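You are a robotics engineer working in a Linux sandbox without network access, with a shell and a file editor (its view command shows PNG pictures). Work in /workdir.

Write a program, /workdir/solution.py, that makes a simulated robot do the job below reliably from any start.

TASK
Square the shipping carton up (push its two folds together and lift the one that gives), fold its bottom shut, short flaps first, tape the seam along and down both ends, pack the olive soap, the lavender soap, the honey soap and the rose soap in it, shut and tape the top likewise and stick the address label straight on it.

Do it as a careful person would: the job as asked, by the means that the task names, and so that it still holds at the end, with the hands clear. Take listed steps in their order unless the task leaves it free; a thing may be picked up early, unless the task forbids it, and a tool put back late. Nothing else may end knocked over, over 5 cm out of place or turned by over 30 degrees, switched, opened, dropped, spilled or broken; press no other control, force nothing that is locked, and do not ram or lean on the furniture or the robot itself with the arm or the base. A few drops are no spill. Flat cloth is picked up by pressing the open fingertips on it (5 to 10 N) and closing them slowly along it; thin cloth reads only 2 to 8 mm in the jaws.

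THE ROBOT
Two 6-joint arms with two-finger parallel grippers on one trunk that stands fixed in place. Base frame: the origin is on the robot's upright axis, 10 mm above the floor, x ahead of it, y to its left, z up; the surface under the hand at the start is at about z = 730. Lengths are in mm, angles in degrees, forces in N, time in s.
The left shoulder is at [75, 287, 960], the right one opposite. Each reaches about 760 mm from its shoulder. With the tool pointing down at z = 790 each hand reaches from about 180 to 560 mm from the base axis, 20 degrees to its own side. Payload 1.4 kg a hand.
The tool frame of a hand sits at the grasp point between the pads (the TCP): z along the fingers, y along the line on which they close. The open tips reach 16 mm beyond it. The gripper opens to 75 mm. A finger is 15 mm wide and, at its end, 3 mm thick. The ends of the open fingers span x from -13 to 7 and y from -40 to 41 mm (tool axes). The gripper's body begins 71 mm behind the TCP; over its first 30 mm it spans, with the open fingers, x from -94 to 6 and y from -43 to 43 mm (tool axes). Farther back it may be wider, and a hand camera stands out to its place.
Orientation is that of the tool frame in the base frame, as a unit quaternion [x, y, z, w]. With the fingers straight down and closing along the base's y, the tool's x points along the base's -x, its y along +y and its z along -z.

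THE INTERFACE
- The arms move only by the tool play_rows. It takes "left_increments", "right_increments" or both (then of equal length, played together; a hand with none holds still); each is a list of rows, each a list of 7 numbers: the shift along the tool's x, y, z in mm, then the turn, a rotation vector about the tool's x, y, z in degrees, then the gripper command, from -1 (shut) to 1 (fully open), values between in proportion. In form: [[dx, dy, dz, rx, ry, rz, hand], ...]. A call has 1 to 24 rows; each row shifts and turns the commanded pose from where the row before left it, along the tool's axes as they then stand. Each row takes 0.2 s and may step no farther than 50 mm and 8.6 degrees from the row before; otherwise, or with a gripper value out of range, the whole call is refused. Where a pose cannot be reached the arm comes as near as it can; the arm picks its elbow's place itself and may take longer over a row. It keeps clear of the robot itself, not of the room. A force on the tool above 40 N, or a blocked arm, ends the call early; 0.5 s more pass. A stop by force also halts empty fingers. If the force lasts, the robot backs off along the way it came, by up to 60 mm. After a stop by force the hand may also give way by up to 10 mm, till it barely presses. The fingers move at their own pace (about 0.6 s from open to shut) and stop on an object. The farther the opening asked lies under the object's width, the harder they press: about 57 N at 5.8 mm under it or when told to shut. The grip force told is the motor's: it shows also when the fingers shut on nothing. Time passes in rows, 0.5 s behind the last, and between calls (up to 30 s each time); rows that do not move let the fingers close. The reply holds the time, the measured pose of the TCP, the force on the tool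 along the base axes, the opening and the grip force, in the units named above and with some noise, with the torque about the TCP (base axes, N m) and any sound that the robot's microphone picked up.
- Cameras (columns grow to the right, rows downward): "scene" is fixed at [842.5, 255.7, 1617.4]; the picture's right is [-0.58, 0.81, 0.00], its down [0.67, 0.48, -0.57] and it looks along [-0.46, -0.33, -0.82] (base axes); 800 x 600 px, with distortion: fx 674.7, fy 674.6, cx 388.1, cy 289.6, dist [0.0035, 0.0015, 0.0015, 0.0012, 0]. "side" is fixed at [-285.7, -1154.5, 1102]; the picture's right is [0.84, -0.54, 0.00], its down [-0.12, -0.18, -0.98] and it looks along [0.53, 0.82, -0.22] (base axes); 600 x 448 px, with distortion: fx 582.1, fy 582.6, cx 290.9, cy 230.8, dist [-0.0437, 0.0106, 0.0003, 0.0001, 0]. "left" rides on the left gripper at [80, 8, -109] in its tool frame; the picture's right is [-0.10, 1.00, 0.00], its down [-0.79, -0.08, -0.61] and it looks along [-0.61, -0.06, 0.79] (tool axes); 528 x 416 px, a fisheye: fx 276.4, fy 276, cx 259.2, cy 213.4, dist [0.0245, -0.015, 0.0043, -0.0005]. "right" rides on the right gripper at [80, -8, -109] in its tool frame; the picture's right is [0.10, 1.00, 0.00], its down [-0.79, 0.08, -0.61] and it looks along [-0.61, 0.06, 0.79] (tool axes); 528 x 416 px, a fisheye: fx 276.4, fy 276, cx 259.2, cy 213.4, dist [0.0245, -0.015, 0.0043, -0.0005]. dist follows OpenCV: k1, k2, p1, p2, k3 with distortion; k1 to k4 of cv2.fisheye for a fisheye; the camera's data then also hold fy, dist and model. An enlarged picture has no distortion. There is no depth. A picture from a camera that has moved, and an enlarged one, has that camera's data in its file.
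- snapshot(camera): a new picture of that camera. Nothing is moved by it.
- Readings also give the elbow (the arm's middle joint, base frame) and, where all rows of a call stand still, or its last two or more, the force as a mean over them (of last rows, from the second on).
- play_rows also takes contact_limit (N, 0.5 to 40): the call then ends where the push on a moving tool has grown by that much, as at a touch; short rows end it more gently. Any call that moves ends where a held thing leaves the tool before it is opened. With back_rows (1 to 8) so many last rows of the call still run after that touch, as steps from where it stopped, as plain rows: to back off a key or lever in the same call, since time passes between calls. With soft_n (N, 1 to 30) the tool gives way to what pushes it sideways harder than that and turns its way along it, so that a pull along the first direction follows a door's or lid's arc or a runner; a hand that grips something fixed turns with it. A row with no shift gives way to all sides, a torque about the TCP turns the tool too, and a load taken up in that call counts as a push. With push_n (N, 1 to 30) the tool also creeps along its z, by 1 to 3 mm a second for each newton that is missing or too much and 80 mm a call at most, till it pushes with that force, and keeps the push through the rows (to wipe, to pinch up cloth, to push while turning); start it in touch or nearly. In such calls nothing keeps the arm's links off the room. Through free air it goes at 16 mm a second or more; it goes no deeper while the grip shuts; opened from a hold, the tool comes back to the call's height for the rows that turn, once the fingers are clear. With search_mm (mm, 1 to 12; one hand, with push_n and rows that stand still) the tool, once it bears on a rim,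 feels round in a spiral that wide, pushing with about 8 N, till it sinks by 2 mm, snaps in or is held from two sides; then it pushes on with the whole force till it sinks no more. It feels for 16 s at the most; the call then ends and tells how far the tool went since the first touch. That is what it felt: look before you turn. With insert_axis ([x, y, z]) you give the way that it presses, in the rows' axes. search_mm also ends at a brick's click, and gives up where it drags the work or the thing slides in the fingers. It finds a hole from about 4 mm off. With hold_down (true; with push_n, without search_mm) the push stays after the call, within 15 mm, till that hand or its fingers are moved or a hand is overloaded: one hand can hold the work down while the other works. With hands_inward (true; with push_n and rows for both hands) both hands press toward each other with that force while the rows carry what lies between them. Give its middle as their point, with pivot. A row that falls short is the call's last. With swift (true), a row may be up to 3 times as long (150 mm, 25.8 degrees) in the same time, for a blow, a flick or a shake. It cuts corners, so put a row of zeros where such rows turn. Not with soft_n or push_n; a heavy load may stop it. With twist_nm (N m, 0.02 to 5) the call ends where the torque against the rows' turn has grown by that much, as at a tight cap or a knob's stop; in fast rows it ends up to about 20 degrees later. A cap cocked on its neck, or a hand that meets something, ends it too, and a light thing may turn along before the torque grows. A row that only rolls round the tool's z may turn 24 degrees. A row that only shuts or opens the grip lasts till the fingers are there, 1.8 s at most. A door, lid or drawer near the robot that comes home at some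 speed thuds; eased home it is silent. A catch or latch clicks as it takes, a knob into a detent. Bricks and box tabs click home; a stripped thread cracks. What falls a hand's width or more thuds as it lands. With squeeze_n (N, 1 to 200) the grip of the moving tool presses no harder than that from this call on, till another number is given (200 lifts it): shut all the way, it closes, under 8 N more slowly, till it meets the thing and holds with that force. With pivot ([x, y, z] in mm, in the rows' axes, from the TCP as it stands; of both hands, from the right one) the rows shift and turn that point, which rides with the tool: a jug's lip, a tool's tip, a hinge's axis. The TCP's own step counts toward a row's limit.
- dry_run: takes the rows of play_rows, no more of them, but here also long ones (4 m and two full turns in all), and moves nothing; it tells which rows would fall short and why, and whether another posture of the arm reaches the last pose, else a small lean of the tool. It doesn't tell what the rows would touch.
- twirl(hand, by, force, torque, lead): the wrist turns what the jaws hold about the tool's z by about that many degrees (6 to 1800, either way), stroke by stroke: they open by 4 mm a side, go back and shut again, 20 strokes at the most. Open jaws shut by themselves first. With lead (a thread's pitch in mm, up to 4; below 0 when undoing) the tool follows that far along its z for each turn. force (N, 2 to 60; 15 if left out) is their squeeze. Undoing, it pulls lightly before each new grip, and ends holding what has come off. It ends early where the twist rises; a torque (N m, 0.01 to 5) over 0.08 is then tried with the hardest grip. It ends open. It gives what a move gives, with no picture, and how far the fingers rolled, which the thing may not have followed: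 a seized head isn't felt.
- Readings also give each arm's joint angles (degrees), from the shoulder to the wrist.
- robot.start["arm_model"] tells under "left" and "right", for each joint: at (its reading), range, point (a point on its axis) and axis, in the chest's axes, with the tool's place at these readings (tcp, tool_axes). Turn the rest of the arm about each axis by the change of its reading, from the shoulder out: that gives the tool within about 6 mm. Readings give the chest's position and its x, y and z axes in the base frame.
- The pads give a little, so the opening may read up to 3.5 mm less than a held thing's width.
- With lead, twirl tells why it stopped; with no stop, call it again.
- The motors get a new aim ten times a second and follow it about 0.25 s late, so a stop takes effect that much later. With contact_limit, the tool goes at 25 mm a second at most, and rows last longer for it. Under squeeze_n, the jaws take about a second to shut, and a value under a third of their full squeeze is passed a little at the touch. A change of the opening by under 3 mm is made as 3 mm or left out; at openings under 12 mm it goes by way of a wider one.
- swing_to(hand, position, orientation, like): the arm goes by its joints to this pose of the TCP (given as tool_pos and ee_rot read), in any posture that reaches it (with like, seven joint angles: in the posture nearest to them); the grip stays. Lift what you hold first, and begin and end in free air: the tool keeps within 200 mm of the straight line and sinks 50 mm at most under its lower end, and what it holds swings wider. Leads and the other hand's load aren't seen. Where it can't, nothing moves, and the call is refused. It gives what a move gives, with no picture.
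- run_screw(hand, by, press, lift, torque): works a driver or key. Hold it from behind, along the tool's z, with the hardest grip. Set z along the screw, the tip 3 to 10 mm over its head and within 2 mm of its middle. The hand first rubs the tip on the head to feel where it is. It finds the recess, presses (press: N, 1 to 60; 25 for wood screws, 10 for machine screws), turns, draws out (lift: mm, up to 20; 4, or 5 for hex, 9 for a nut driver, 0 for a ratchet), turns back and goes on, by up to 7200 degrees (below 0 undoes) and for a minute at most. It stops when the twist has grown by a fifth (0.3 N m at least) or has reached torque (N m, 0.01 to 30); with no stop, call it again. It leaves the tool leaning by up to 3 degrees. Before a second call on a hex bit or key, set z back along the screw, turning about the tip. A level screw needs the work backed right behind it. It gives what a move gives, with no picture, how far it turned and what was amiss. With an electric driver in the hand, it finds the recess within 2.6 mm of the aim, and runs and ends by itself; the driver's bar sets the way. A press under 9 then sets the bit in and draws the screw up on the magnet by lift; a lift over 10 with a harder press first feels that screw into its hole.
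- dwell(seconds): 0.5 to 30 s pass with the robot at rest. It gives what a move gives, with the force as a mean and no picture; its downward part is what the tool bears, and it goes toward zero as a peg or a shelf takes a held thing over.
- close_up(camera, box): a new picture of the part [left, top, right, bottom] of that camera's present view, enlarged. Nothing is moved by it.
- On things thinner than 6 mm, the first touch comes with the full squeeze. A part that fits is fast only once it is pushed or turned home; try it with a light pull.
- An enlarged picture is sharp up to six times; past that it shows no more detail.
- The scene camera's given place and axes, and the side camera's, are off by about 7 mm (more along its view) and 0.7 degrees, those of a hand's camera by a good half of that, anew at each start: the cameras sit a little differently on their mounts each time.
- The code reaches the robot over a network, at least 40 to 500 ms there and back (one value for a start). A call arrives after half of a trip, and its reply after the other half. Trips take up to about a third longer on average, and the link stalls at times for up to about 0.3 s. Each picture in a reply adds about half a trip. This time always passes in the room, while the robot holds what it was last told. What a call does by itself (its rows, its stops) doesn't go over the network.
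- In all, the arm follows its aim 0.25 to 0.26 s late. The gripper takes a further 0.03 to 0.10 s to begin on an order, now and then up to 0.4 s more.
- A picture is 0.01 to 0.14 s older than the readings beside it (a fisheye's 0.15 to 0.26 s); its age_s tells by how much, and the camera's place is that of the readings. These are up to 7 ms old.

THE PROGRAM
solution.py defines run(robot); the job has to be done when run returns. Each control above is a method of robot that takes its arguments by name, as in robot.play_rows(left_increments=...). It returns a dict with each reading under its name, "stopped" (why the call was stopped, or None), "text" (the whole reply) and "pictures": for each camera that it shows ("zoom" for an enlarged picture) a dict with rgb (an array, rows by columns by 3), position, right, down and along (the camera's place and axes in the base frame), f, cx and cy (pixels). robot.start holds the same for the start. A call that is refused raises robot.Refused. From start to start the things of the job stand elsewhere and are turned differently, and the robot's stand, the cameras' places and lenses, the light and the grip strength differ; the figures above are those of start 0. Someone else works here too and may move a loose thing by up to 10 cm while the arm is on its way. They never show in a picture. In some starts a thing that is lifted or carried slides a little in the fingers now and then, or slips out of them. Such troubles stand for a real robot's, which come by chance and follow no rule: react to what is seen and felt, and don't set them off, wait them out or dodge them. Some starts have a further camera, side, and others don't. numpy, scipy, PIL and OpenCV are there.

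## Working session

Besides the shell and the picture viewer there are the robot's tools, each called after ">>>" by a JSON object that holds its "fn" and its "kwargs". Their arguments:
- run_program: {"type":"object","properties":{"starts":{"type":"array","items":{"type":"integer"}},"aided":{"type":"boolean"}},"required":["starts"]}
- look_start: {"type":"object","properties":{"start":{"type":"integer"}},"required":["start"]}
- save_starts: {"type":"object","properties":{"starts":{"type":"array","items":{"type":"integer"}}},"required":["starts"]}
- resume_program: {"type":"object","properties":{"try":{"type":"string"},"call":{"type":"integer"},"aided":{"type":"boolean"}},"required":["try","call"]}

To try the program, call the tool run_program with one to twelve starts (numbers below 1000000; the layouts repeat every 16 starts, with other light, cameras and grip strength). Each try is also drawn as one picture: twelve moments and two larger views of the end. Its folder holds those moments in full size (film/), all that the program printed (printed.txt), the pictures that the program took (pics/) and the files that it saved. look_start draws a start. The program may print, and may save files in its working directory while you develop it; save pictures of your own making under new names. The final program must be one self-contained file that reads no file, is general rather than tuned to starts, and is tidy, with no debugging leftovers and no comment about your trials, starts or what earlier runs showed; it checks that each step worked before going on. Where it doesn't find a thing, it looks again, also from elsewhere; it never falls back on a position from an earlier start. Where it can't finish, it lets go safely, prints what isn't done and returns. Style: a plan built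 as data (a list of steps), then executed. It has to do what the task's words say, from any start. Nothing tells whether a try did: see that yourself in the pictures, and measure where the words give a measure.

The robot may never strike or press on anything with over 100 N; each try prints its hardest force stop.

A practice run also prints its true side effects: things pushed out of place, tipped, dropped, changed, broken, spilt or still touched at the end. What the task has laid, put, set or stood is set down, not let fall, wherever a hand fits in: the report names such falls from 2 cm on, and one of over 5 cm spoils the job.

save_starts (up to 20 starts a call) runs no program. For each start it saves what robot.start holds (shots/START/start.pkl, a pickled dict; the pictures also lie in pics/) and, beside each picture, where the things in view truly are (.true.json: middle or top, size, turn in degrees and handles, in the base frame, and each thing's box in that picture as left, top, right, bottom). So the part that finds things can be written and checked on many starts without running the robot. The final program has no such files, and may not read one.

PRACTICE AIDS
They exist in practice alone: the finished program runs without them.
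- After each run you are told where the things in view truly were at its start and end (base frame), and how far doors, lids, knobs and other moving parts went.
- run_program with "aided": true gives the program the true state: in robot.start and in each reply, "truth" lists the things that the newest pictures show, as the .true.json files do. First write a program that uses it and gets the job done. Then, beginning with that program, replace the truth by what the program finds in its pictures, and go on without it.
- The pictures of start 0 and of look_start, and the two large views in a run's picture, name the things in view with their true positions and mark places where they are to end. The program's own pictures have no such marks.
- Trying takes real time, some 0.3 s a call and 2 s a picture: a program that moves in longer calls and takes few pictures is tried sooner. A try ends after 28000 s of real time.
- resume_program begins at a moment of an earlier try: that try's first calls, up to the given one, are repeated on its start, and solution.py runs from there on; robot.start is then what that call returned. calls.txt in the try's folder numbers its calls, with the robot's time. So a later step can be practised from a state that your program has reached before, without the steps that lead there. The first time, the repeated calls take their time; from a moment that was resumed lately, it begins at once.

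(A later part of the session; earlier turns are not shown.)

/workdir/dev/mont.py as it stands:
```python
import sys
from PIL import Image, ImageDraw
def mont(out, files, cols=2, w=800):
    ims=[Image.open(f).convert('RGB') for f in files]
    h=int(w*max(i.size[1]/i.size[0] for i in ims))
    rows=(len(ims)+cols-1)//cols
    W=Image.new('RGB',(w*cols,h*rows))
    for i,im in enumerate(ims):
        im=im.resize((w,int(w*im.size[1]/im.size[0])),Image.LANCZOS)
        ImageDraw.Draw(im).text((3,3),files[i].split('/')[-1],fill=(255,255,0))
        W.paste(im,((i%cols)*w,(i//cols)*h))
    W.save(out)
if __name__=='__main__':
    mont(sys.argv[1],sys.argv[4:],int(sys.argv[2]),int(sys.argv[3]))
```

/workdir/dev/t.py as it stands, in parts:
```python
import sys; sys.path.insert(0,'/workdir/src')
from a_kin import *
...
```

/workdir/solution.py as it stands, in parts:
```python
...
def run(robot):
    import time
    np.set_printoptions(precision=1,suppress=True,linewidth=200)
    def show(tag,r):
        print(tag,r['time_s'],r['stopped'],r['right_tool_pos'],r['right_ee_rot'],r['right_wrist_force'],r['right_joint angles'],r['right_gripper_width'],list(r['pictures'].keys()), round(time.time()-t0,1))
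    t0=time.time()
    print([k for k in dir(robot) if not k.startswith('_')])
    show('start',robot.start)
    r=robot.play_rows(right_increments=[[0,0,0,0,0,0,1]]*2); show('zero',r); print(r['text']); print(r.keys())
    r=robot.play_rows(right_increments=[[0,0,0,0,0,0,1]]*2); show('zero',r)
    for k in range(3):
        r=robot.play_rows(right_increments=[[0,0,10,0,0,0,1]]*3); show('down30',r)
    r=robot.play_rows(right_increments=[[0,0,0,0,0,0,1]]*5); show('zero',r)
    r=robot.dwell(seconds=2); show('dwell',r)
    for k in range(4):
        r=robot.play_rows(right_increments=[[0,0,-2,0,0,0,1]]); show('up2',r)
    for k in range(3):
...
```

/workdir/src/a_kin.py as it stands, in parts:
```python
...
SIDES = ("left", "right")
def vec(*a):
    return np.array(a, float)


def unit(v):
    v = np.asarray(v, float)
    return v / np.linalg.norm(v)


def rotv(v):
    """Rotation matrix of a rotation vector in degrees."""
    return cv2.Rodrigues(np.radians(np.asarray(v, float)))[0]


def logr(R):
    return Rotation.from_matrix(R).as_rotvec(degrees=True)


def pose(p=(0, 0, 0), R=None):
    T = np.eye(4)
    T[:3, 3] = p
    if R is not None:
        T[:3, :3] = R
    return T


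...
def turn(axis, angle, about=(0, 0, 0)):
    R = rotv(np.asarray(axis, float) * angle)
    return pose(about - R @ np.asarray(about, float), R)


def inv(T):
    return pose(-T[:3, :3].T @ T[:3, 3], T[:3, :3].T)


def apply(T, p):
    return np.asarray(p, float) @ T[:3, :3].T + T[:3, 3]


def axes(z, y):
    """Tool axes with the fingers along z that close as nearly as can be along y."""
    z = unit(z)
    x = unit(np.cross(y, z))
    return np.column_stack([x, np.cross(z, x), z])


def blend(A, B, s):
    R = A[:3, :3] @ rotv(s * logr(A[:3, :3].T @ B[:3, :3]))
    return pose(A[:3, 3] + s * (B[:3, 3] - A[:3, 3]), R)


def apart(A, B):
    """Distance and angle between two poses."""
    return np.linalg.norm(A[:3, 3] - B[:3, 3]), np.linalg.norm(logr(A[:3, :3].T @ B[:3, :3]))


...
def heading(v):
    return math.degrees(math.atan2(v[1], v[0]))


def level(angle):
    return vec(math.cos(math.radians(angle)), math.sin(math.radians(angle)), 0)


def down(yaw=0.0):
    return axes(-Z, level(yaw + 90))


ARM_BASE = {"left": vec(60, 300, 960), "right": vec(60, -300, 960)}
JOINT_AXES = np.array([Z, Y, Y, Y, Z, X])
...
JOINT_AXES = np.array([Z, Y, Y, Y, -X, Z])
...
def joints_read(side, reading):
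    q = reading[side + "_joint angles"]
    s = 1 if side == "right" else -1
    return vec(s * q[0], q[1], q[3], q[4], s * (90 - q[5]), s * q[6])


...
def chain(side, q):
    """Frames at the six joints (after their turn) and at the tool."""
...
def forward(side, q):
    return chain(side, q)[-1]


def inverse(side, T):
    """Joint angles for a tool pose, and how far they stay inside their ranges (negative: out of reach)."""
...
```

```bash
cd /workdir; cat $(ls -d runs/* | tail -1)/printed.txt | cut -c1-600
```

```text
['Refused', 'start']
start 0.0 None [334.0, -209.6, 953.1] [-0.003, 1.0, 0.004, 0.001] [-1.1, -0.9, 0.1] [15.7, 12.9, 0.0, 96.3, 70.6, 89.6, 15.4] 74.9 ['scene', 'right', 'left', 'side'] 0.0
zero 1.0 None [333.9, -209.5, 953.1] [-0.003, 1.0, 0.003, 0.001] [0.1, 0.5, 0.3] [15.7, 12.8, 0.0, 96.3, 70.6, 89.6, 15.4] 74.9 [] 0.6
time_s: 1.0
left_tool_pos: [268.7, 46.4, 953.5]
left_ee_rot: [0.003, 1.0, -0.004, 0.0]
left_wrist_force: [0.1, -0.2, -0.2]
left_mean force: [0.24, 0.06, 0.52]
left_moment: [-0.06, 0.01, 0.0]
left_gripper_width: 74.9
left_finger_force: 0.1
left_joint angles: [45.0, 18.8, 0.0, 88.6, 72.2, 89.6, 44.6]
left_elbow: [133.9, 226.0, 1210.1]
right_tool_pos: [333.9, -209.5, 953.1]
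right_ee_rot: [-0.003, 1.0, 0.003, 0.001]
right_wrist_force: [0.1, 0.5, 0.3]
right_mean force: [0.0, -0.06, 0.05]
right_moment: [0.02, -0.01, -0.01]
right_gripper_width: 74.9
right_finger_force: 0.1
right_joint angles: [15.7, 12.8, 0.0, 96.3, 70.6, 89.6, 15.4]
right_elbow: [136.0, -279.0, 1217.1]
right joints allow a turn about the tool's z of: [100.0, -140.0]
chest position: [-0.1, -0.1, 960.0]
chest axes: [[1.0, 0.0, 0.0], [0.0, 1.0, 0.0], [0.0, 0.0, 1.0]]
dict_keys(['stopped', 'text', 'time_s', 'left_tool_pos', 'left_ee_rot', 'left_wrist_force', 'left_mean force', 'left_moment', 'left_gripper_width', 'left_finger_force', 'left_joint angles', 'left_elbow', 'right_tool_pos', 'right_ee_rot', 'right_wrist_force', 'right_mean force', 'right_moment', 'right_gripper_width', 'right_finger_force', 'right_joint angles', 'right_elbow', "right joints allow a turn about the tool's z of", 'chest position', 'chest axes', 'truth', 'pictures'])
zero 2.0 None [333.9, -209.5, 953.1] [-0.003, 1.0, 0.003, 0.001] [0.7, -0.3, 0.6] [15.7, 12.8, 0.0, 96.3, 70.6, 89.6, 15.4] 74.9 [] 1.1
down30 3.3 None [333.4, -209.8, 924.4] [-0.003, 1.0, 0.003, 0.001] [0.4, 0.0, 1.0] [15.7, 13.7, 0.0, 101.9, 64.2, 89.6, 15.4] 74.9 [] 1.8
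down30 4.5 None [332.9, -209.6, 893.1] [-0.003, 1.0, 0.003, 0.001] [-1.0, 0.5, 1.2] [15.7, 15.4, 0.0, 107.1, 57.3, 89.6, 15.4] 74.9 [] 2.5
down30 5.8 None [333.4, -208.3, 864.6] [-0.004, 1.0, 0.003, 0.001] [0.3, 0.1, 1.4] [16.0, 17.8, 0.0, 110.9, 51.0, 89.6, 15.5] 74.9 [] 3.2
zero 7.4 None [333.4, -208.3, 864.7] [-0.004, 1.0, 0.003, 0.001] [0.4, -0.7, 0.6] [16.0, 17.8, 0.0, 110.9, 51.1, 89.6, 15.5] 74.9 [] 4.3
dwell 10.0 None [333.4, -208.3, 864.7] [-0.004, 1.0, 0.003, 0.001] [0.0, -0.7, 0.4] [16.0, 17.8, 0.0, 110.9, 51.1, 89.6, 15.5] 74.9 [] 5.6
up2 10.9 None [333.4, -208.4, 864.9] [-0.004, 1.0, 0.003, 0.001] [0.5, -0.1, 0.2] [16.0, 17.8, 0.0, 110.9, 51.1, 89.6, 15.5] 74.9 [] 6.1
up2 11.7 None [333.9, -208.6, 866.0] [-0.004, 1.0, 0.003, 0.001] [-0.4, 0.1, -0.9] [15.9, 17.8, 0.0, 110.7, 51.4, 89.6, 15.5] 74.9 [] 6.8
up2 12.6 None [334.0, -208.5, 867.4] [-0.004, 1.0, 0.003, 0.001] [-0.5, 0.0, -0.2] [15.9, 17.7, 0.0, 110.4, 51.8, 89.6, 15.5] 74.9 [] 7.3
up2 13.4 None [333.7, -208.6, 870.0] [-0.004, 1.0, 0.003, 0.0] [0.7, -0.6, -1.0] [15.9, 17.5, 0.0, 110.0, 52.4, 89.6, 15.5] 74.9 [] 7.7
fwd50 15.1 None [384.0, -208.7, 872.7] [-0.001, 1.0, 0.003, 0.004] [-2.7, -1.2, 0.3] [13.8, 26.8, 0.0, 96.0, 56.7, 89.7, 13.7] 74.9 [] 8.7
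fwd50 16.7 None [433.6, -208.6, 873.1] [-0.001, 1.0, 0.003, 0.004] [-2.5, 0.1, -0.2] [12.2, 37.3, 0.0, 79.4, 62.8, 89.7, 12.1] 74.9 [] 9.6
fwd50 18.4 None [484.4, -207.8, 872.0] [0.0, 1.0, 0.003, 0.004] [-4.5, -0.9, -0.8] [11.0, 50.5, 0.0, 56.8, 72.3, 89.7, 11.0] 74.9 [] 10.8
back2 19.2 None [482.3, -208.2, 870.3] [0.0, 1.0, 0.003, 0.0] [1.9, 1.1, 0.2] [11.0, 50.4, 0.0, 57.4, 72.1, 89.7, 11.0] 74.9 [] 11.2
back2 20.1 None [480.1, -208.4, 869.3] [-0.001, 1.0, 0.003, -0.002] [4.1, 0.8, 0.4] [11.1, 50.0, 0.0, 58.3, 71.8, 89.7, 11.0] 74.9 [] 11.7
back2 20.9 None [477.6, -208.7, 869.7] [-0.001, 1.0, 0.002, -0.003] [4.4, 0.8, 0.1] [11.1, 49.4, 0.0, 59.4, 71.5, 89.7, 11.0] 74.9 [] 12.2
back2 21.8 None [475.4, -208.5, 869.9] [-0.001, 1.0, 0.003, -0.003] [4.1, 1.0, -0.9] [11.2, 48.7, 0.0, 60.5, 70.9, 89.7, 11.0] 74.9 [] 12.7
right50 23.4 None [476.1, -259.2, 871.1] [-0.001, 1.0, 0.002, -0.001] [-1.8, -0.4, -1.1] [5.0, 46.6, 0.0, 63.9, 69.6, 89.8, 4.9] 74.9 [] 13.8
right50 25.1 None [474.6, -308.6, 870.2] [0.0, 1.0, 0.001, -0.003] [-0.5, 1.4, -0.5] [-1.1, 46.0, 0.0, 65.3, 69.0, 89.9, -1.1] 74.9 [] 14.8
left2 25.9 None [474.8, -307.1, 870.1] [-0.002, 1.0, 0.001, -0.003] [0.0, 0.4, -0.7] [-0.9, 46.0, 0.0, 65.3, 69.0, 89.9, -1.1] 74.9 [] 15.2
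left2 26.7 None [475.0, -305.7, 870.0] [-0.003, 1.0, 0.001, -0.003] [-0.5, -0.9, -0.5] [-0.7, 46.0, 0.0, 65.3, 69.0, 89.9, -1.1] 74.9 [] 15.7
left2 27.6 None [475.1, -303.6, 870.2] [-0.005, 1.0, 0.001, -0.003] [-0.3, -0.6, -0.7] [-0.4, 46.0, 0.0, 65.3, 69.0, 89.9, -1.0] 74.9 [] 16.2
left2 28.4 None [475.2, -301.3, 870.1] [-0.005, 1.0, 0.001, -0.003] [-1.0, 0.3, -0.7] [-0.2, 46.0, 0.0, 65.3, 69.0, 89.9, -0.8] 74.9 [] 16.9
left2 29.2 None [476.5, -299.1, 871.0] [-0.005, 1.0, 0.001, 0.0] [-2.7, 0.6, -1.5] [0.1, 46.1, 0.0, 64.9, 69.0, 89.9, -0.5] 74.9 [] 17.4
back100 30.9 None [376.7, -299.5, 869.5] [-0.003, 1.0, 0.001, -0.002] [3.7, -0.9, -0.3] [0.1, 23.8, 0.0, 101.2, 55.1, 89.9, -0.4] 0.0 [] 18.4
touch 36.2 stopped in row 12 (right hand): the force on the tool changed by as much as was asked; the commanded pose now lies on the row's line, as far along as the tool got [375.7, -298.7, 765.2] [-0.004, 1.0, 0.002, 0.0] [-0.7, -0.2, 1.6] [0.2, 35.5, 0.0, 110.5, 34.1, 89.8, -0.3] 0.0 [] 21.7
time_s: 36.2
left_tool_pos: [268.7, 46.4, 953.5]
left_ee_rot: [0.003, 1.0, -0.004, 0.0]
left_wrist_force: [-0.6, 0.6, -0.9]
left_moment: [-0.04, 0.0, 0.0]
left_gripper_width: 74.9
left_finger_force: 0.0
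left_joint angles: [45.0, 18.8, 0.0, 88.6, 72.2, 89.6, 44.6]
left_elbow: [133.9, 226.0, 1210.1]
right_tool_pos: [375.7, -298.7, 765.2]
right_ee_rot: [-0.004, 1.0, 0.002, 0.0]
right_wrist_force: [-0.7, -0.2, 1.6]
right_moment: [0.0, 0.03, 0.05]
right_gripper_width: 0.0
right_finger_force: 36.5
right_joint angles: [0.2, 35.5, 0.0, 110.5, 34.1, 89.8, -0.3]
right_elbow: [232.8, -300.0, 1174.8]
right joints allow a turn about the tool's z of: [120.0, -120.0]
chest position: [-0.1, -0.1, 960.0]
chest axes: [[1.0, 0.0, 0.0], [0.0, 1.0, 0.0], [0.0, 0.0, 1.0]]
stopped in row 12 (right hand): the force on the tool changed by as much as was asked; the commanded pose now lies on the row's line, as far along as the tool got
dwell 37.8 None [375.7, -298.4, 765.3] [-0.004, 1.0, 0.002, 0.0] [-0.7, 0.4, 1.5] [0.2, 35.4, 0.0, 110.5, 34.1, 89.8, -0.3] 0.0 [] 23.6
press3 38.6 None [375.7, -298.5, 764.7] [-0.004, 1.0, 0.002, -0.001] [-0.3, -0.9, 8.2] [0.2, 35.6, 0.0, 110.5, 34.0, 89.9, -0.3] 0.0 [] 24.5
press3 39.5 None [375.6, -298.7, 764.2] [-0.004, 1.0, 0.001, -0.003] [-0.5, -0.6, 12.5] [0.2, 35.9, 0.0, 110.1, 34.4, 89.9, -0.3] 0.0 [] 25.4
press3 40.3 None [375.3, -298.7, 763.5] [-0.004, 1.0, 0.001, -0.005] [0.0, -1.0, 20.7] [0.2, 36.1, 0.0, 110.1, 34.4, 89.9, -0.3] 0.0 [] 26.4
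press3 41.1 None [374.2, -298.4, 762.8] [-0.004, 1.0, 0.001, -0.008] [0.9, -1.2, 26.3] [0.2, 36.2, 0.0, 110.1, 34.5, 89.9, -0.3] 0.0 [] 27.3
press3 42.0 None [372.3, -298.3, 761.3] [-0.004, 1.0, 0.001, -0.012] [1.1, -1.0, 29.8] [0.2, 36.6, 0.0, 110.0, 34.8, 89.9, -0.3] 0.0 [] 28.3
press3 42.8 None [371.0, -298.5, 759.4] [-0.004, 1.0, 0.001, -0.017] [0.6, -0.6, 30.4] [0.3, 37.1, 0.0, 109.9, 35.0, 89.9, -0.3] 0.0 [] 29.5
lift4 43.7 None [372.8, -298.5, 762.1] [-0.004, 1.0, 0.001, -0.013] [2.5, -0.7, 28.5] [0.2, 36.6, 0.0, 109.8, 35.1, 89.9, -0.3] 0.0 [] 30.4
lift4 44.5 None [375.0, -298.4, 763.3] [-0.005, 1.0, 0.001, -0.008] [3.6, -1.6, 22.2] [0.3, 36.3, 0.0, 109.8, 34.8, 89.9, -0.3] 0.0 [] 31.3
lift4 45.3 None [375.3, -298.5, 764.1] [-0.004, 1.0, 0.001, -0.004] [1.9, 0.1, 13.8] [0.3, 35.9, 0.0, 110.1, 34.5, 89.9, -0.3] 0.0 [] 32.2
lift4 46.1 None [375.7, -298.4, 765.0] [-0.004, 1.0, 0.001, -0.004] [1.7, -0.6, 6.7] [0.3, 35.8, 0.0, 110.1, 34.6, 89.9, -0.3] 0.0 [] 33.0
lift4 47.0 None [376.4, -298.8, 766.4] [-0.004, 1.0, 0.001, -0.002] [2.4, 0.0, -1.4] [0.2, 35.5, 0.0, 110.1, 34.6, 89.9, -0.3] 0.0 [] 33.7
lift4 47.8 None [377.5, -298.2, 769.8] [-0.005, 1.0, 0.001, 0.0] [0.4, 0.7, -1.2] [0.3, 35.0, 0.0, 109.9, 35.1, 89.9, -0.3] 0.0 [] 34.2
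lift4 48.7 None [377.0, -298.6, 773.4] [-0.004, 1.0, 0.001, 0.0] [0.4, -1.1, -1.2] [0.2, 34.5, 0.0, 109.9, 35.6, 89.9, -0.3] 0.0 [] 34.9
lift4 49.5 None [377.8, -298.2, 778.0] [-0.005, 1.0, 0.001, 0.002] [3.5, -0.7, -0.8] [0.3, 33.8, 0.0, 109.6, 36.4, 89.9, -0.3] 0.0 [] 35.4
lift100 51.1 None [375.1, -299.9, 876.4] [-0.003, 1.0, 0.001, 0.0] [-1.3, -0.3, -1.7] [0.0, 22.8, 0.0, 101.0, 56.2, 89.9, -0.3] 0.0 [] 36.4
right hand would fall short: row 1 (row 1: joint 4 at its end (1 is at the shoulder); short by 160.0 mm and 0.0 degrees; no clear posture reaches the last pose from here)
dict_keys(['stopped', 'text', 'taken', 'truth', 'pictures'])
taken
37.08870077133179
dict_keys(['stopped', 'text', '2.41 times; it has an f, cx and cy of its own', 'truth', 'pictures'])
2.41 times; it has an f, cx and cy of its own
{'position': array([ 295.2, -309.6,  985.4]), 'right': array([-0.1,  1. ,  0. ]), 'down': array([0.8, 0.1, 0.6]), 'along': array([ 0.6,  0.1, -0.8]), 'f': 667.0, 'cx': 261.6, 'cy': 273.6, 'age_s': 0.238}
37.58702349662781
0.45 times; it has an f, cx and cy of its own
{'position': array([ 295.2, -309.6,  985.4]), 'right': array([-0.1,  1. ,  0. ]), 'down': array([0.8, 0.1, 0.6]), 'along': array([ 0.6,  0.1, -0.8]), 'f': 123.1, 'cx': 263.8, 'cy': 263.8, 'age_s': 0.228}
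1.00 times; it has an f, cx and cy of its own
{'position': array([  88.4, -757. , 1557.2]), 'right': array([ 0.7, -0.7,  0. ]), 'down': array([-0.5, -0.5, -0.6]), 'along': array([ 0.5,  0.5, -0.8]), 'f': 601.0, 'cx': 389.2, 'cy': 291.1, 'age_s': 0.08}
[{'name': 'shipping carton', 'centre': [369.0, -261.0, 739.0], 'size': [220.0, 91.0, 4.0], 'yaw': -77.0, 'tilt': 0, 'foot_top_z': [737.0, 741.0]}, {'name': 'olive soap', 'centre': [380.0, -52.0, 754.0], 'size': [88.0, 53.0, 33.0], 'yaw': -85.0, 'tilt': 0, 'foot_top_z': [737.0, 770.0]}, {'name': 'shipping carton inside', 'top': [331.0, -270.0, 816.0], 'size': [208.0, 138.0], 'yaw': -77.0}, {'name': 'lavender soap', 'centre': [382.0, 39.0, 754.0], 'size': [88.0, 53.0, 33.0], 'yaw': -7.0, 'tilt': 0, 'foot_top_z': [737.0, 770.0]}, {'name': 'honey soap', 'centre': [490.0, -16.0, 754.0], 'size': [88
```

```bash
cd /workdir
cat > dev/base.py <<'E'

import pickle, time
np.set_printoptions(precision=1, suppress=True, linewidth=200)
_LOG = open('log.txt', 'w')
def log(*a):
    print(*a, file=_LOG); _LOG.flush()

class Bot:
    def __init__(s, robot):
        s.r = robot; s.now = robot.start; s.shots = []
        s.cmd = {h: s.read(h) for h in SIDES}
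        s.g = {h: (-1 if s.now[h+'_finger_force']>5 else s.now[h + '_gripper_width'] / 37.5 - 1) for h in SIDES}
        s.T = {}; s.note(robot.start)
    def note(s, r):
        if 'truth' in r: s.T = {t['name'].replace('shipping carton','').strip() or 'front wall': t for t in r['truth']}
    def read(s, h):
        return pose(s.now[h + '_tool_pos'], Rotation.from_quat(s.now[h + '_ee_rot']).as_matrix())
    def show(s, tag, hs=SIDES):
        log(tag, s.now['time_s'], s.now['stopped'] or '', *[f"| {h[0]} {s.now[h+'_tool_pos']} err {s.read(h)[:3,3]-s.cmd[h][:3,3]} {apart(s.read(h),s.cmd[h])[1]:.1f}d F {s.now[h+'_wrist_force']} M {s.now[h+'_moment']} w {s.now[h+'_gripper_width']} g {s.now[h+'_finger_force']}" for h in hs], *[f'{k}={v}' for k,v in s.now.items() if not k.startswith(('left','right','chest')) and k not in ('stopped','text','time_s','truth','pictures','arm_model')])
    def move(s, tag='', v=25, w=8, grip=None, **kw):
        goals = {h: kw.pop(h) for h in SIDES if h in kw}
        goals = {h: (g if isinstance(g, list) else [g]) for h, g in goals.items()}
        if grip is not None:
            for h in goals: s.g[h] = float(np.clip(grip / 37.5 - 1, -1, 1))
        path = {h: [s.cmd[h]] for h in goals}
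        for k in range(max(map(len, goals.values()))):
            ends = {h: (path[h][-1], g[min(k,len(g)-1)]) for h, g in goals.items()}
            n = max(1, max(math.ceil(max(apart(*e)[0] / v, apart(*e)[1] / w)) for e in ends.values()))
            for h, e in ends.items(): path[h] += [blend(*e, (i + 1) / n) for i in range(n)]
        for h in goals:
            m=min((inverse(h,T) for T in path[h]),key=lambda a:a[1])
            if m[1]<0: log('  LIMIT',h,m)
        n = len(path[h]) - 1
        for a in range(0, n, 24):
            b = min(n, a + 24); rows = {}
            for h in goals:
                D = [inv(path[h][i]) @ path[h][i + 1] for i in range(a, b)]
                rows[h + '_increments'] = [[*map(float, d[:3, 3]), *map(float, logr(d[:3, :3])), s.g[h]] for d in D]
            s.now = s.r.play_rows(**rows, **kw)
            if s.now['stopped']:
                for h in goals:
                    c=[blend(path[h][i],path[h][i+1],t) for i in range(a,b) for t in np.linspace(0,1,20)]
                    s.cmd[h] = min(c,key=lambda T:sum(apart(T,s.read(h))))
                break
            for h in goals: s.cmd[h] = path[h][b] if 'push_n' not in kw and 'soft_n' not in kw else s.read(h)
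        if tag or s.now['stopped']: s.show(tag, list(goals))
        return s.now['stopped']
    def grip(s, h, width, tag='', **kw):
        s.move(tag, grip=width, **{h: s.cmd[h]}, **kw)
    def swing(s, h, T, tag=''):
        q0, q1 = inverse(h, s.cmd[h])[0], inverse(h, T)[0]
        n = max(1,int(np.abs(q1 - q0).max() / 5))
        return s.move(tag, v=45, w=8.4, **{h: [forward(h, q0 + (q1 - q0) * (i + 1) / n) for i in range(n)]})
    def snap(s, cam, box=None, tag=''):
        r = s.r.snapshot(camera=cam) if box is None else s.r.close_up(camera=cam, box=[int(b) for b in box])
        s.note(r)
        p = next(iter(r['pictures'].values())); name = f'{len(s.shots):02d}_{cam}_{tag}.png'
        cv2.imwrite(name, p['rgb'][..., ::-1])
        s.shots.append(dict(name=name, cam=cam, pic={k: v for k, v in p.items() if k != 'rgb'}, now={k: v for k, v in s.now.items() if k != 'pictures'}, truth=s.T))
        pickle.dump(s.shots, open('shots.pkl', 'wb'))
        return p
    def zoom(s, cam, p, size, tag=''):
        if not hasattr(s,'cams'): s.cams={}
        if cam not in s.cams or cam in SIDES:
            s.cams[cam] = s.r.start['pictures'][cam] if cam in s.r.start['pictures'] and cam not in SIDES else s.r.snapshot(camera=cam)['pictures'][cam]
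        c = s.cams[cam]; d = np.asarray(p) - c['position']; z = d @ c['along']
        a=vec(d @ c['right'],d @ c['down'])/z
        if cam in SIDES: a=a/np.linalg.norm(a)*math.atan(np.linalg.norm(a)); z=np.linalg.norm(d)
        u, v = c['cx'] + c['f'] * a[0], c['cy'] + c['f'] * a[1]; r = c['f'] * size / z / 2
        H,W=c['rgb'].shape[:2]; r=min(r,W/2); u=np.clip(u,r,W-r); v=np.clip(v,.75*r,H-.75*r)
        return s.snap(cam, [u - r, v - .75 * r, u + r, v + .75 * r], tag)
    def carton(s, tag=''):
        f=s.T.get('front wall',{})
        log('  T',tag, f.get('centre'), f.get('yaw'), f.get('tilt'), ' '.join(f"{''.join(w[0] for w in n.split()[:2]).upper()}={t['now']:.0f}" for n, t in sorted(s.T.items(),key=lambda a:a[0].split()[::-1]) if 'now' in t))
E
cat > dev/mk.sh <<'E'
#!/bin/bash
cd /workdir; cat src/a_kin.py dev/base.py "$@" > solution.py; python3 -m py_compile solution.py
E
cat > dev/last.sh <<'E'
#!/bin/bash
# usage: last.sh [cols width] : prints log of last run and makes montage dev/m.png of saved pictures
cd /workdir; D=$(ls -d runs/* | sort -t/ -k2 -n | tail -1); echo $D; cut -c1-260 $D/log.txt
if [ -n "$1" ]; then python3 dev/mont.py dev/m.png $1 $2 $(ls $D/[0-9]*${3}*.png); fi
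E
chmod +x dev/*.sh
cat > dev/exp2.py <<'E'

def run(robot):
    b=Bot(robot)
    rng=np.random.default_rng(1)
    b.snap('scene'); b.snap('side')
    C=vec(*b.T['inside']['top']); C[2]=740
    b.swing('left',pose((250,400,1000),down(20)))
    for h in ['right','left']:
        n=0
        while n<30:
            s=-1 if h=='right' else 1
            p=vec(rng.uniform(280,560),s*rng.uniform(0,480),rng.uniform(900,1100))
            tgt=C+vec(150,100,0)+vec(rng.uniform(-150,350),rng.uniform(-300,200),0)
            al=unit(tgt-p); y=level(heading(p-ARM_BASE[h])+90+rng.uniform(-80,80))
            R=axes(al,y)@rotv(Y*rng.uniform(0,37))
            T=pose(p,R)
            if inverse(h,T)[1]<5: continue
            q0,q1=inverse(h,b.cmd[h])[0],inverse(h,T)[0]
            P=np.array([forward(h,q0+(q1-q0)*t)[:3,3] for t in np.linspace(0,1,10)])
            if P[:,2].min()<880 or P[:,0].max()>600 or np.abs(q1-q0).max()>70: continue
            b.swing(h,T,'p%d'%n); b.snap(h); n+=1
            if h=='right' and n<9: b.zoom('scene',apply(T,(-20,0,-60)),330,'hand')
        b.swing(h,pose((200,s*480,1000),down(s*40)))
E
dev/mk.sh dev/exp2.py
```

```text
(no output)
```

>>> {"fn": "run_program", "kwargs": {"starts": [2,4], "aided": true}}

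```text
start 2: the program ran to its end; ended at 175 s after 135 calls; force stops 0; side effects: none; picture: runs/004_start2/film.png
truly, at the start (base frame, mm): shipping carton middle [495.0, -113.0, 742.0], turned -82.0 degrees; olive soap middle [378.0, 62.0, 756.0], turned 11.0 degrees; shipping carton inside top [456.0, -119.0, 818.0], turned -82.0 degrees; lavender soap middle [336.0, 229.0, 756.0], turned -124.0 degrees; honey soap middle [502.0, 80.0, 756.0], turned 4.0 degrees; rose soap middle [489.0, 169.0, 756.0], turned 10.0 degrees; address label middle [604.0, 130.0, 815.0], turned -82.0 degrees; shipping carton left bottom flap middle [411.0, -90.0, 748.0], turned to 0.0 degrees (shut 90.0, open 0.0); shipping carton front bottom flap middle [412.0, -125.0, 742.0], turned to 0.0 degrees (shut 90.0, open 0.0); shipping carton left wall middle [490.0, -78.0, 748.0], turned to 2.0 degrees (shut 90.0, open 0.0); shipping carton back bottom flap middle [434.0, -274.0, 751.0], turned to 0.0 degrees (shut 90.0, open 0.0); shipping carton left top flap middle [569.0, -67.0, 748.0], turned to 0.0 degrees (shut 90.0, open 0.0); shipping carton right bottom flap middle [443.0, -308.0, 744.0], turned to -0.0 degrees (shut 90.0, open 0.0); label feeder middle [641.0, 136.0, 777.0], turned -82.0 degrees; shipping carton back wall middle [517.0, -261.0, 751.0], turned to 178.0 degrees (shut 90.0, open 0.0); shipping carton front top flap middle [578.0, -101.0, 742.0], turned to 0.0 degrees (shut 90.0, open 0.0)
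truly, at the end (base frame, mm): shipping carton middle [495.0, -113.0, 742.0], turned -82.0 degrees; olive soap middle [378.0, 62.0, 756.0], turned 11.0 degrees; shipping carton inside top [456.0, -119.0, 818.0], turned -82.0 degrees; lavender soap middle [336.0, 229.0, 756.0], turned -124.0 degrees; honey soap middle [502.0, 80.0, 756.0], turned 4.0 degrees; rose soap middle [489.0, 169.0, 756.0], turned 10.0 degrees; address label middle [604.0, 130.0, 815.0], turned -82.0 degrees; shipping carton right bottom flap middle [443.0, -308.0, 744.0], turned to -0.0 degrees (shut 90.0, open 0.0); shipping carton back bottom flap middle [434.0, -274.0, 751.0], turned to 0.0 degrees (shut 90.0, open 0.0); shipping carton right wall middle [522.0, -296.0, 744.0], turned to 2.0 degrees (shut 90.0, open 0.0)
truly, parts that move: shipping carton left bottom flap turns from 90 (shut) to 0 (open) degrees: 0 at the start, 0 to 0 on the way, 0 at the end; shipping carton front bottom flap turns from 90 (shut) to 0 (open) degrees: 0 at the start, 0 to 0 on the way, 0 at the end; shipping carton left wall turns from 90 (shut) to 0 (open) degrees: 2 at the start, 2 to 2 on the way, 2 at the end; shipping carton back bottom flap turns from 90 (shut) to 0 (open) degrees: 0 at the start, 0 to 0 on the way, 0 at the end; shipping carton left top flap turns from 90 (shut) to 0 (open) degrees: 0 at the start, 0 to 0 on the way, 0 at the end; shipping carton right bottom flap turns from 90 (shut) to 0 (open) degrees: -0 at the start, -0 to -0 on the way, -0 at the end; shipping carton back wall turns from 90 (shut) to 0 (open) degrees: 178 at the start, 178 to 178 on the way, 178 at the end; shipping carton front top flap turns from 90 (shut) to 0 (open) degrees: 0 at the start, 0 to 0 on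 the way, 0 at the end

start 4: the program ran to its end; ended at 177 s after 134 calls; force stops 0; side effects: none; picture: runs/004_start4/film.png
truly, at the start (base frame, mm): shipping carton middle [359.0, -79.0, 744.0], turned -89.0 degrees; olive soap middle [266.0, 109.0, 759.0], turned 4.0 degrees; shipping carton inside top [320.0, -80.0, 821.0], turned -89.0 degrees; lavender soap middle [244.0, 250.0, 759.0], turned -32.0 degrees; honey soap middle [393.0, 88.0, 759.0], turned 168.0 degrees; rose soap middle [474.0, 269.0, 759.0], turned 86.0 degrees; address label middle [498.0, 149.0, 817.0], turned -89.0 degrees; shipping carton left bottom flap middle [279.0, -45.0, 751.0], turned to 0.0 degrees (shut 90.0, open 0.0); shipping carton front bottom flap middle [276.0, -80.0, 744.0], turned to 0.0 degrees (shut 90.0, open 0.0); shipping carton left wall middle [359.0, -44.0, 751.0], turned to 2.0 degrees (shut 90.0, open 0.0); shipping carton back bottom flap middle [279.0, -230.0, 753.0], turned to 0.0 degrees (shut 90.0, open 0.0); shipping carton left top flap middle [439.0, -42.0, 751.0], turned to 0.0 degrees (shut 90.0, open 0.0); shipping carton back wall middle [362.0, -229.0, 753.0], turned to 178.0 degrees (shut 90.0, open 0.0); shipping carton front top flap middle [443.0, -77.0, 744.0], turned to 0.0 degrees (shut 90.0, open 0.0); label feeder middle [536.0, 150.0, 780.0], turned -89.0 degrees; shipping carton right bottom flap middle [283.0, -265.0, 747.0], turned to -0.0 degrees (shut 90.0, open 0.0)
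truly, at the end (base frame, mm): shipping carton middle [359.0, -79.0, 744.0], turned -89.0 degrees; olive soap middle [266.0, 109.0, 759.0], turned 4.0 degrees; shipping carton inside top [320.0, -80.0, 821.0], turned -89.0 degrees; lavender soap middle [244.0, 250.0, 759.0], turned -32.0 degrees; honey soap middle [393.0, 88.0, 759.0], turned 168.0 degrees; rose soap middle [474.0, 269.0, 759.0], turned 86.0 degrees; address label middle [498.0, 149.0, 817.0], turned -89.0 degrees; red tape gun middle [421.0, -469.0, 771.0], turned 11.0 degrees; shipping carton right bottom flap middle [283.0, -265.0, 747.0], turned to -0.0 degrees (shut 90.0, open 0.0); shipping carton back bottom flap middle [279.0, -230.0, 753.0], turned to 0.0 degrees (shut 90.0, open 0.0); shipping carton right wall middle [363.0, -264.0, 747.0], turned to 2.0 degrees (shut 90.0, open 0.0); shipping carton back wall middle [362.0, -229.0, 753.0], turned to 178.0 degrees (shut 90.0, open 0.0); shipping carton right top flap middle [443.0, -262.0, 747.0], turned to -0.0 degrees (shut 90.0, open 0.0); shipping carton back top flap middle [446.0, -227.0, 753.0], turned to 0.0 degrees (shut 90.0, open 0.0)
truly, parts that move: shipping carton left bottom flap turns from 90 (shut) to 0 (open) degrees: 0 at the start, 0 to 0 on the way, 0 at the end; shipping carton front bottom flap turns from 90 (shut) to 0 (open) degrees: 0 at the start, 0 to 0 on the way, 0 at the end; shipping carton left wall turns from 90 (shut) to 0 (open) degrees: 2 at the start, 2 to 2 on the way, 2 at the end; shipping carton back bottom flap turns from 90 (shut) to 0 (open) degrees: 0 at the start, 0 to 0 on the way, 0 at the end; shipping carton left top flap turns from 90 (shut) to 0 (open) degrees: 0 at the start, 0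 to 0 on the way, 0 at the end; shipping carton back wall turns from 90 (shut) to 0 (open) degrees: 178 at the start, 178 to 178 on the way, 178 at the end; shipping carton front top flap turns from 90 (shut) to 0 (open) degrees: 0 at the start, 0 to 0 on the way, 0 at the end; shipping carton right bottom flap turns from 90 (shut) to 0 (open) degrees: -0 at the start, -0 to -0 on the way, -0 at the end
```

```bash
cd /workdir; ls runs; ls -la --time-style=full-iso runs/*start2/log.txt runs/*start4/log.txt; dev/last.sh 4 400 hand | head -12 | cut -c1-200; python3 dev/mont.py dev/m.png 4 400 runs/*start2/*hand.png $(ls runs/*start2/*right_.png | head -4)
```

```text
002_start1
003_start1
004_start2
004_start4
-rw-r--r-- 1 agent agent 8300 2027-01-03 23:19:50.920739722 +0000 runs/004_start2/log.txt
-rw-r--r-- 1 agent agent 6991 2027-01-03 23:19:47.500171459 +0000 runs/004_start4/log.txt
runs/004_start4
p0 5.5  | r [394.0, -264.6, 905.3] err [-0.6 -0.8 -0.2] 0.4d F [1.0, 0.1, -0.7] M [-0.05, 0.06, -0.03] w 75.0 g 0.1
p1 7.6  | r [365.4, -217.5, 925.2] err [ 0.5  0.2 -1.6] 0.4d F [-0.1, 0.5, -2.3] M [0.02, 0.0, 0.06] w 75.0 g 0.1
p2 9.6  | r [359.1, -232.9, 1094.9] err [ 0.6 -0.  -1.2] 0.3d F [1.6, 0.8, -0.8] M [-0.04, -0.04, -0.03] w 75.0 g 0.1
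p3 12.3  | r [446.7, -123.4, 1068.3] err [0.7 1.4 0.3] 0.8d F [-4.3, -2.4, -2.8] M [0.04, 0.0, -0.02] w 75.0 g 0.1
p4 18.9  | r [321.3, -231.5, 1078.7] err [-0.8 -0.  -0.2] 0.7d F [2.2, -1.9, 0.4] M [-0.07, 0.01, 0.05] w 75.0 g 0.1
p5 21.4  | r [330.5, -190.0, 903.1] err [0.5 0.2 1.9] 0.6d F [-0.4, 0.2, 1.1] M [0.03, 0.01, -0.02] w 75.0 g 0.0
p6 24.0  | r [374.9, -260.3, 938.9] err [-0.8  0.7 -0.4] 0.7d F [2.2, -0.7, 1.2] M [0.0, 0.01, 0.02] w 75.0 g 0.0
p7 25.9  | r [352.5, -138.4, 918.8] err [-1.5 -0.  -0.7] 0.3d F [-0.7, -0.9, 0.7] M [0.03, 0.0, 0.01] w 75.0 g 0.1
p8 31.3  | r [399.9, -330.2, 931.5] err [-0.3 -1.3  0.2] 0.9d F [-1.9, 1.2, -0.6] M [-0.07, -0.01, -0.03] w 75.0 g 0.0
p9 34.0  | r [524.3, -200.4, 918.2] err [-0.5  0.6  1.8] 0.4d F [0.3, -0.1, 0.6] M [0.01, -0.01, 0.02] w 75.0 g 0.0
p10 37.2  | r [471.3, -210.5, 981.9] err [ 0.5  0.7 -1.4] 0.2d F [-1.1, -0.6, -3.0] M [0.01, -0.02, 0.07] w 75.0 g 0.1
```

View /workdir/dev/m.png

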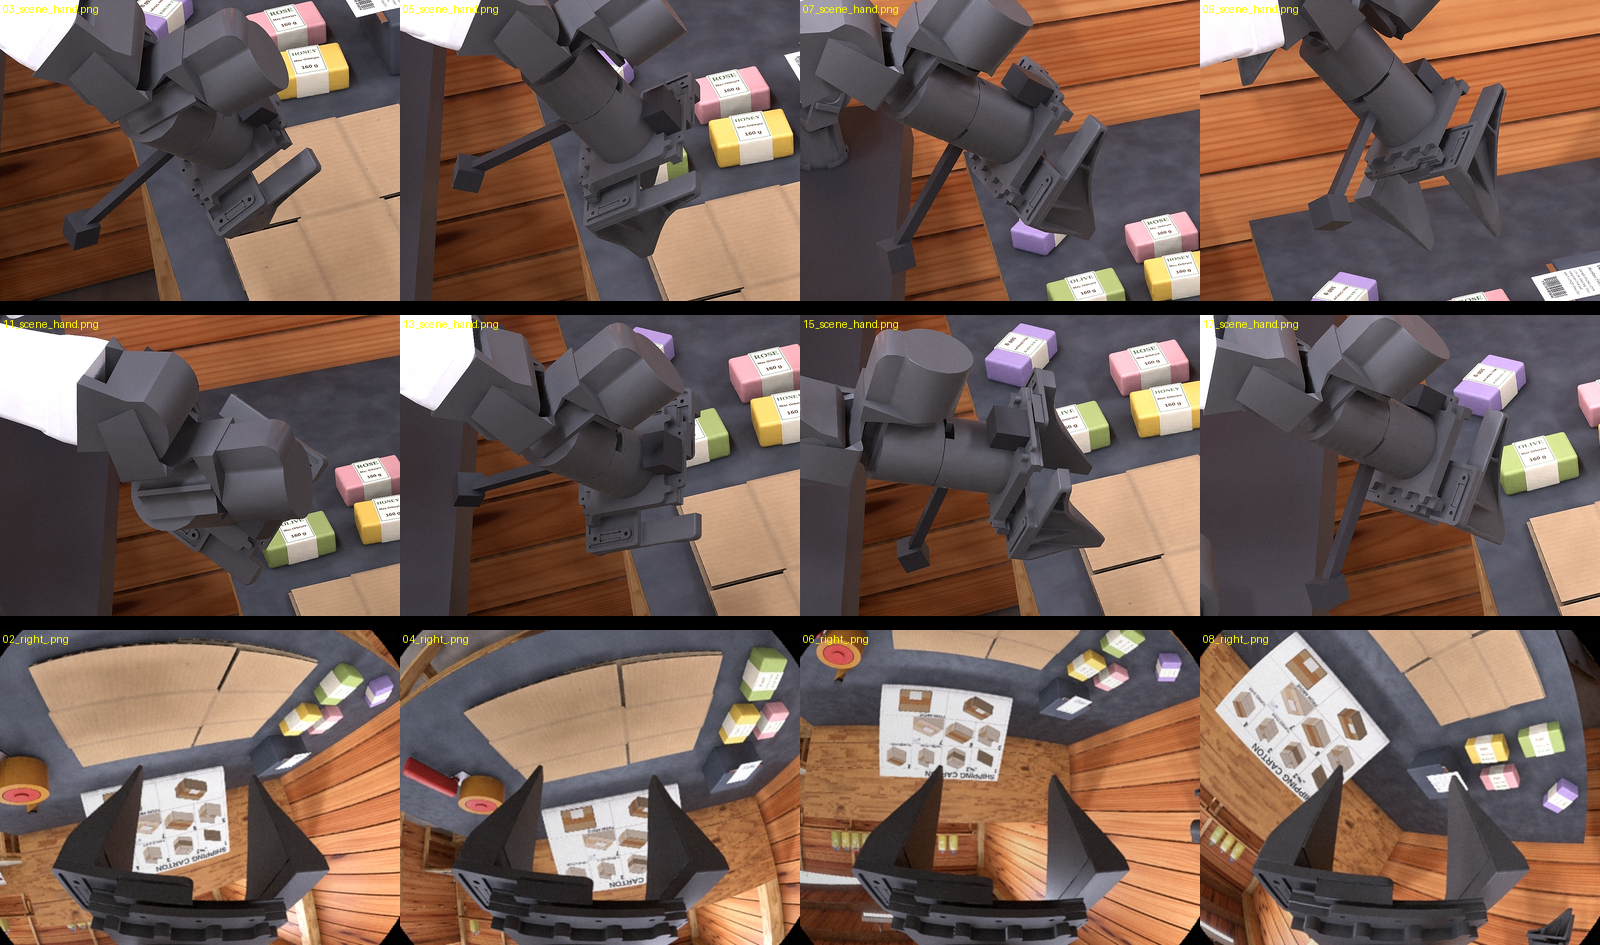

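```bash
cd /workdir; cat > dev/ba.py <<'E'
import sys; sys.path.insert(0,'/workdir/src')
from a_kin import *
import pickle,os
np.set_printoptions(precision=2,suppress=True,linewidth=200)
D=sys.argv[1]
S=[s for s in pickle.load(open(D+'/shots.pkl','rb')) if s['cam'] in SIDES and 'dist' in s['pic']]
def rays(p,uv):
    K=np.array([[p['f'],0,p['cx']],[0,p['fy'],p['cy']],[0,0,1]])
    a=(uv-[p['cx'],p['cy']])/[p['f'],p['fy']]; td=np.linalg.norm(a,axis=1); t=td.copy(); k=p['dist']
    for _ in range(10): t=td/(1+k[0]*t**2+k[1]*t**4+k[2]*t**6+k[3]*t**8)
    return np.c_[a/td[:,None]*np.sin(t)[:,None],np.cos(t)]
def campose(p): return pose(p['position'],Rotation.from_matrix(np.column_stack([p['right'],p['down'],p['along']])).as_matrix())
for s in S:
    s['q']=joints_read(s['cam'],s['now']); s['C']=campose(s['pic'])
mount={}
for h in SIDES:
    M=[inv(forward(h,s['q']))@s['C'] for s in S if s['cam']==h]
    mount[h]=pose(np.mean([m[:3,3] for m in M],0),Rotation.from_matrix([m[:3,:3] for m in M]).mean().as_matrix()); print(h,mount[h].round(4).tolist())
for s in S: s['q']=inverse(s['cam'],s['C']@inv(mount[s['cam']]))[0]
if not os.path.exists(D+'/m.pkl'):
    sift=cv2.SIFT_create(1500,contrastThreshold=0.02)
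    for h in SIDES:
        ims=np.array([cv2.imread(D+'/'+s['name']) for s in S if s['cam']==h]).astype(float)
        mask=cv2.erode(((ims[...,2]-ims[...,0]).std(0)>14).astype(np.uint8),np.ones((13,13)))
        for s in S:
            if s['cam']!=h: continue
            g=cv2.imread(D+'/'+s['name'],0); k,d=sift.detectAndCompute(g,mask)
            s['r']=rays(s['pic'],np.array([a.pt for a in k])-0.25); s['d']=np.sqrt(d/d.sum(1,keepdims=True))
    M=[]
    for i,a in enumerate(S):
        for j,b in enumerate(S[:i]):
            c=a['d']@b['d'].T; o=np.argsort(-c,1)[:,:2]; n=np.arange(len(c))
            d1,d2=np.sqrt(2-2*c[n,o[:,0]].clip(0,1)),np.sqrt(2-2*c[n,o[:,1]].clip(0,1))
            ok=(d1<0.7*d2)&(c.argmax(0)[o[:,0]]==n)
            for k in n[ok]: M.append((i,j,*a['r'][k],*b['r'][o[k,0]]))
    pickle.dump(np.array(M),open(D+'/m.pkl','wb'))
M=pickle.load(open(D+'/m.pkl','rb')); M=M[::max(1,len(M)//20000)]; I,J=M[:,0].astype(int),M[:,1].astype(int); print(len(M))
def epi(C):
    C=np.array(C); a=np.einsum('nij,nj->ni',C[I,:3,:3],M[:,2:5]); b=np.einsum('nij,nj->ni',C[J,:3,:3],M[:,5:8]); t=C[I,:3,3]-C[J,:3,3]
    na,nb=np.cross(t,a),np.cross(t,b)
    return (na*b).sum(1)/np.sqrt((na**2).sum(1)+(nb**2).sum(1))*276
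MASS=[0.15,1.47,0.98,0.47,0.40,0.75]; COM=np.array([[10,0,0],[0,0,132],[-54,0,122],[0,0,55],[-35,0,3],[0,0,75]])
def grav(h,q):
    F=chain(h,q); P=[apply(F[k],COM[k]) for k in range(6)]
    return np.array([sum(np.cross(P[k]-F[j][:3,3],-Z*9.81e-3*MASS[k]) for k in range(j,6))@(F[j][:3,:3]@JOINT_AXES[j]) for j in range(6)])
prev={}
for s in S:
    s['g']=grav(s['cam'],s['q']); s['dir']=np.sign(s['q']-prev.get(s['cam'],s['q'])); prev[s['cam']]=s['q']
names=['off','mount','comp','lash','dir','scale','base']
def model(x,use):
    x=x.reshape(2,len(use),6); C=[]
    for s in S:
        h=s['cam']; P={n:np.zeros(6) for n in names}; P.update(zip(use,x[SIDES.index(h)]))
        q=s['q']+P['off']+P['comp']*s['g']+P['lash']*np.tanh(s['g']/0.05)+P['dir']*s['dir']+P['scale']*(s['q']-[0,20,110,20,0,0])/100
        C.append(pose(P['base'][:3]*5)@turn(P['base'][3:],1,ARM_BASE[h])@forward(h,q)@pose(P['mount'][:3]*5)@turn(P['mount'][3:],1,mount[h][:3,3])@mount[h])
    return C
if __name__=='__main__':
  print('raw',np.median(abs(epi([s['C'] for s in S]))))
  old={}
  for use in [names[:2],names[:3],names[:5],names]:
    x=np.array([[old.get((h,n),np.zeros(6)) for n in use] for h in SIDES]).ravel()
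    for fs in ([5,1,.4] if not old else [.4]):
        x=least_squares(lambda x:np.r_[epi(model(x,use)),x*0.2,x*.2,x*.2,x*.2],x,loss='cauchy',f_scale=fs,max_nfev=20).x
    e=epi(model(x,use)); print(use,np.median(abs(e)))
    for h,p in zip(SIDES,x.reshape(2,-1,6)):
        for n,v in zip(use,p): print('  ',h,n,v); old[h,n]=v
  C0=model(x,use)
  from scipy.sparse import lil_matrix
  def free(y): return [c@pose(v[:3]*5,rotv(v[3:])) for c,v in zip(C0,y.reshape(-1,6))]
  y=least_squares(lambda y:np.r_[epi(free(y)),y*.5],np.zeros(6*len(S)),loss='cauchy',f_scale=.4,max_nfev=10).x
  print('free',np.median(abs(epi(free(y)))),y.reshape(-1,6).std(0)*[5,5,5,1,1,1])
E
time python3 dev/ba.py runs/004_start2
```

```text
left [[-0.098, -0.7869, -0.6092, 80.2137], [0.9952, -0.0774, -0.0601, 7.423], [0.0001, -0.6122, 0.7907, -109.5541], [0.0, 0.0, 0.0, 1.0]]
right [[0.097, -0.787, -0.6093, 79.9651], [0.9953, 0.0767, 0.0594, -8.7271], [-0.0, -0.6122, 0.7907, -109.018], [0.0, 0.0, 0.0, 1.0]]
22768
raw 3.0764352823888212
['off', 'mount'] 0.6678682020658702
   left off [-1.2   0.84  0.68 -2.55 -1.12  1.16]
   left mount [ 1.04  0.31 -1.74  0.08 -0.05  0.91]
   right off [-1.6   1.07 -0.22  2.51  0.44  0.08]
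   right mount [ 0.58  0.7  -0.5   0.29  0.03 -0.2 ]
['off', 'mount', 'comp'] 0.5892003700217527
   left off [-1.08 -0.71  0.91 -1.43 -1.23  1.28]
   left mount [ 0.5   0.49 -1.11  0.18 -0.01  0.85]
   left comp [ 0.    0.06 -0.02  0.44  1.68  0.  ]
   right off [-1.54  0.74 -0.63  2.52  0.51  0.07]
   right mount [ 0.47  0.46 -0.19  0.2   0.09 -0.13]
   right comp [-0.    0.02  0.12  0.09  0.64  0.  ]
['off', 'mount', 'comp', 'lash', 'dir'] 0.4749061607222593
   left off [-1.01 -0.33 -0.21 -0.51 -1.2   1.25]
   left mount [ 0.33  0.52 -1.02  0.13  0.01  0.81]
   left comp [0.   0.06 0.08 0.24 0.57 0.  ]
   left lash [ 0.   -0.33 -0.21 -0.14  0.24  0.  ]
   left dir [-0.11 -0.07 -0.02 -0.04 -0.11 -0.15]
   right off [-1.44  0.56 -0.76  2.68  0.42 -0.  ]
   right mount [ 0.21  0.2  -0.17  0.11  0.04 -0.09]
   right comp [ 0.    0.01  0.13 -0.08 -0.39 -0.  ]
   right lash [-0.    0.56 -0.76  0.35  0.21 -0.  ]
   right dir [-0.1  -0.11 -0.07 -0.07 -0.08 -0.2 ]
['off', 'mount', 'comp', 'lash', 'dir', 'scale', 'base'] 0.4471981246449849
   left off [-0.41 -1.02  0.22  0.24 -1.19  1.3 ]
   left mount [ 0.21  0.62 -1.01  0.14 -0.03  0.78]
   left comp [-0.    0.14 -0.02 -0.25  0.5   0.  ]
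   left lash [ 0.   -1.02  0.22 -0.27  0.22 -0.  ]
   left dir [-0.13 -0.07 -0.02 -0.04 -0.14 -0.15]
   left scale [ 0.07 -2.08 -1.12 -1.17  0.21 -0.07]
   left base [-0.48 -0.44  0.02  0.01  0.38 -0.41]
   right off [-0.61 -0.29  0.17  2.6   0.36 -0.02]
   right mount [ 0.07  0.17  0.1   0.06  0.05 -0.09]
   right comp [ 0.    0.13 -0.02 -0.12  3.29  0.  ]
   right lash [-0.   -0.29  0.17  0.44  0.19 -0.  ]
   right dir [-0.12 -0.11 -0.07 -0.07 -0.1  -0.26]
   right scale [ 0.23 -2.12 -0.72 -0.61  2.5   0.27]
   right base [ 0.48  0.44 -0.02 -0.05 -0.38 -0.62]
free 0.17352977905001138 [1.34 1.08 0.85 0.14 0.16 0.19]
real	1m21.824s
user	2m1.291s
sys	0m1.370s
```

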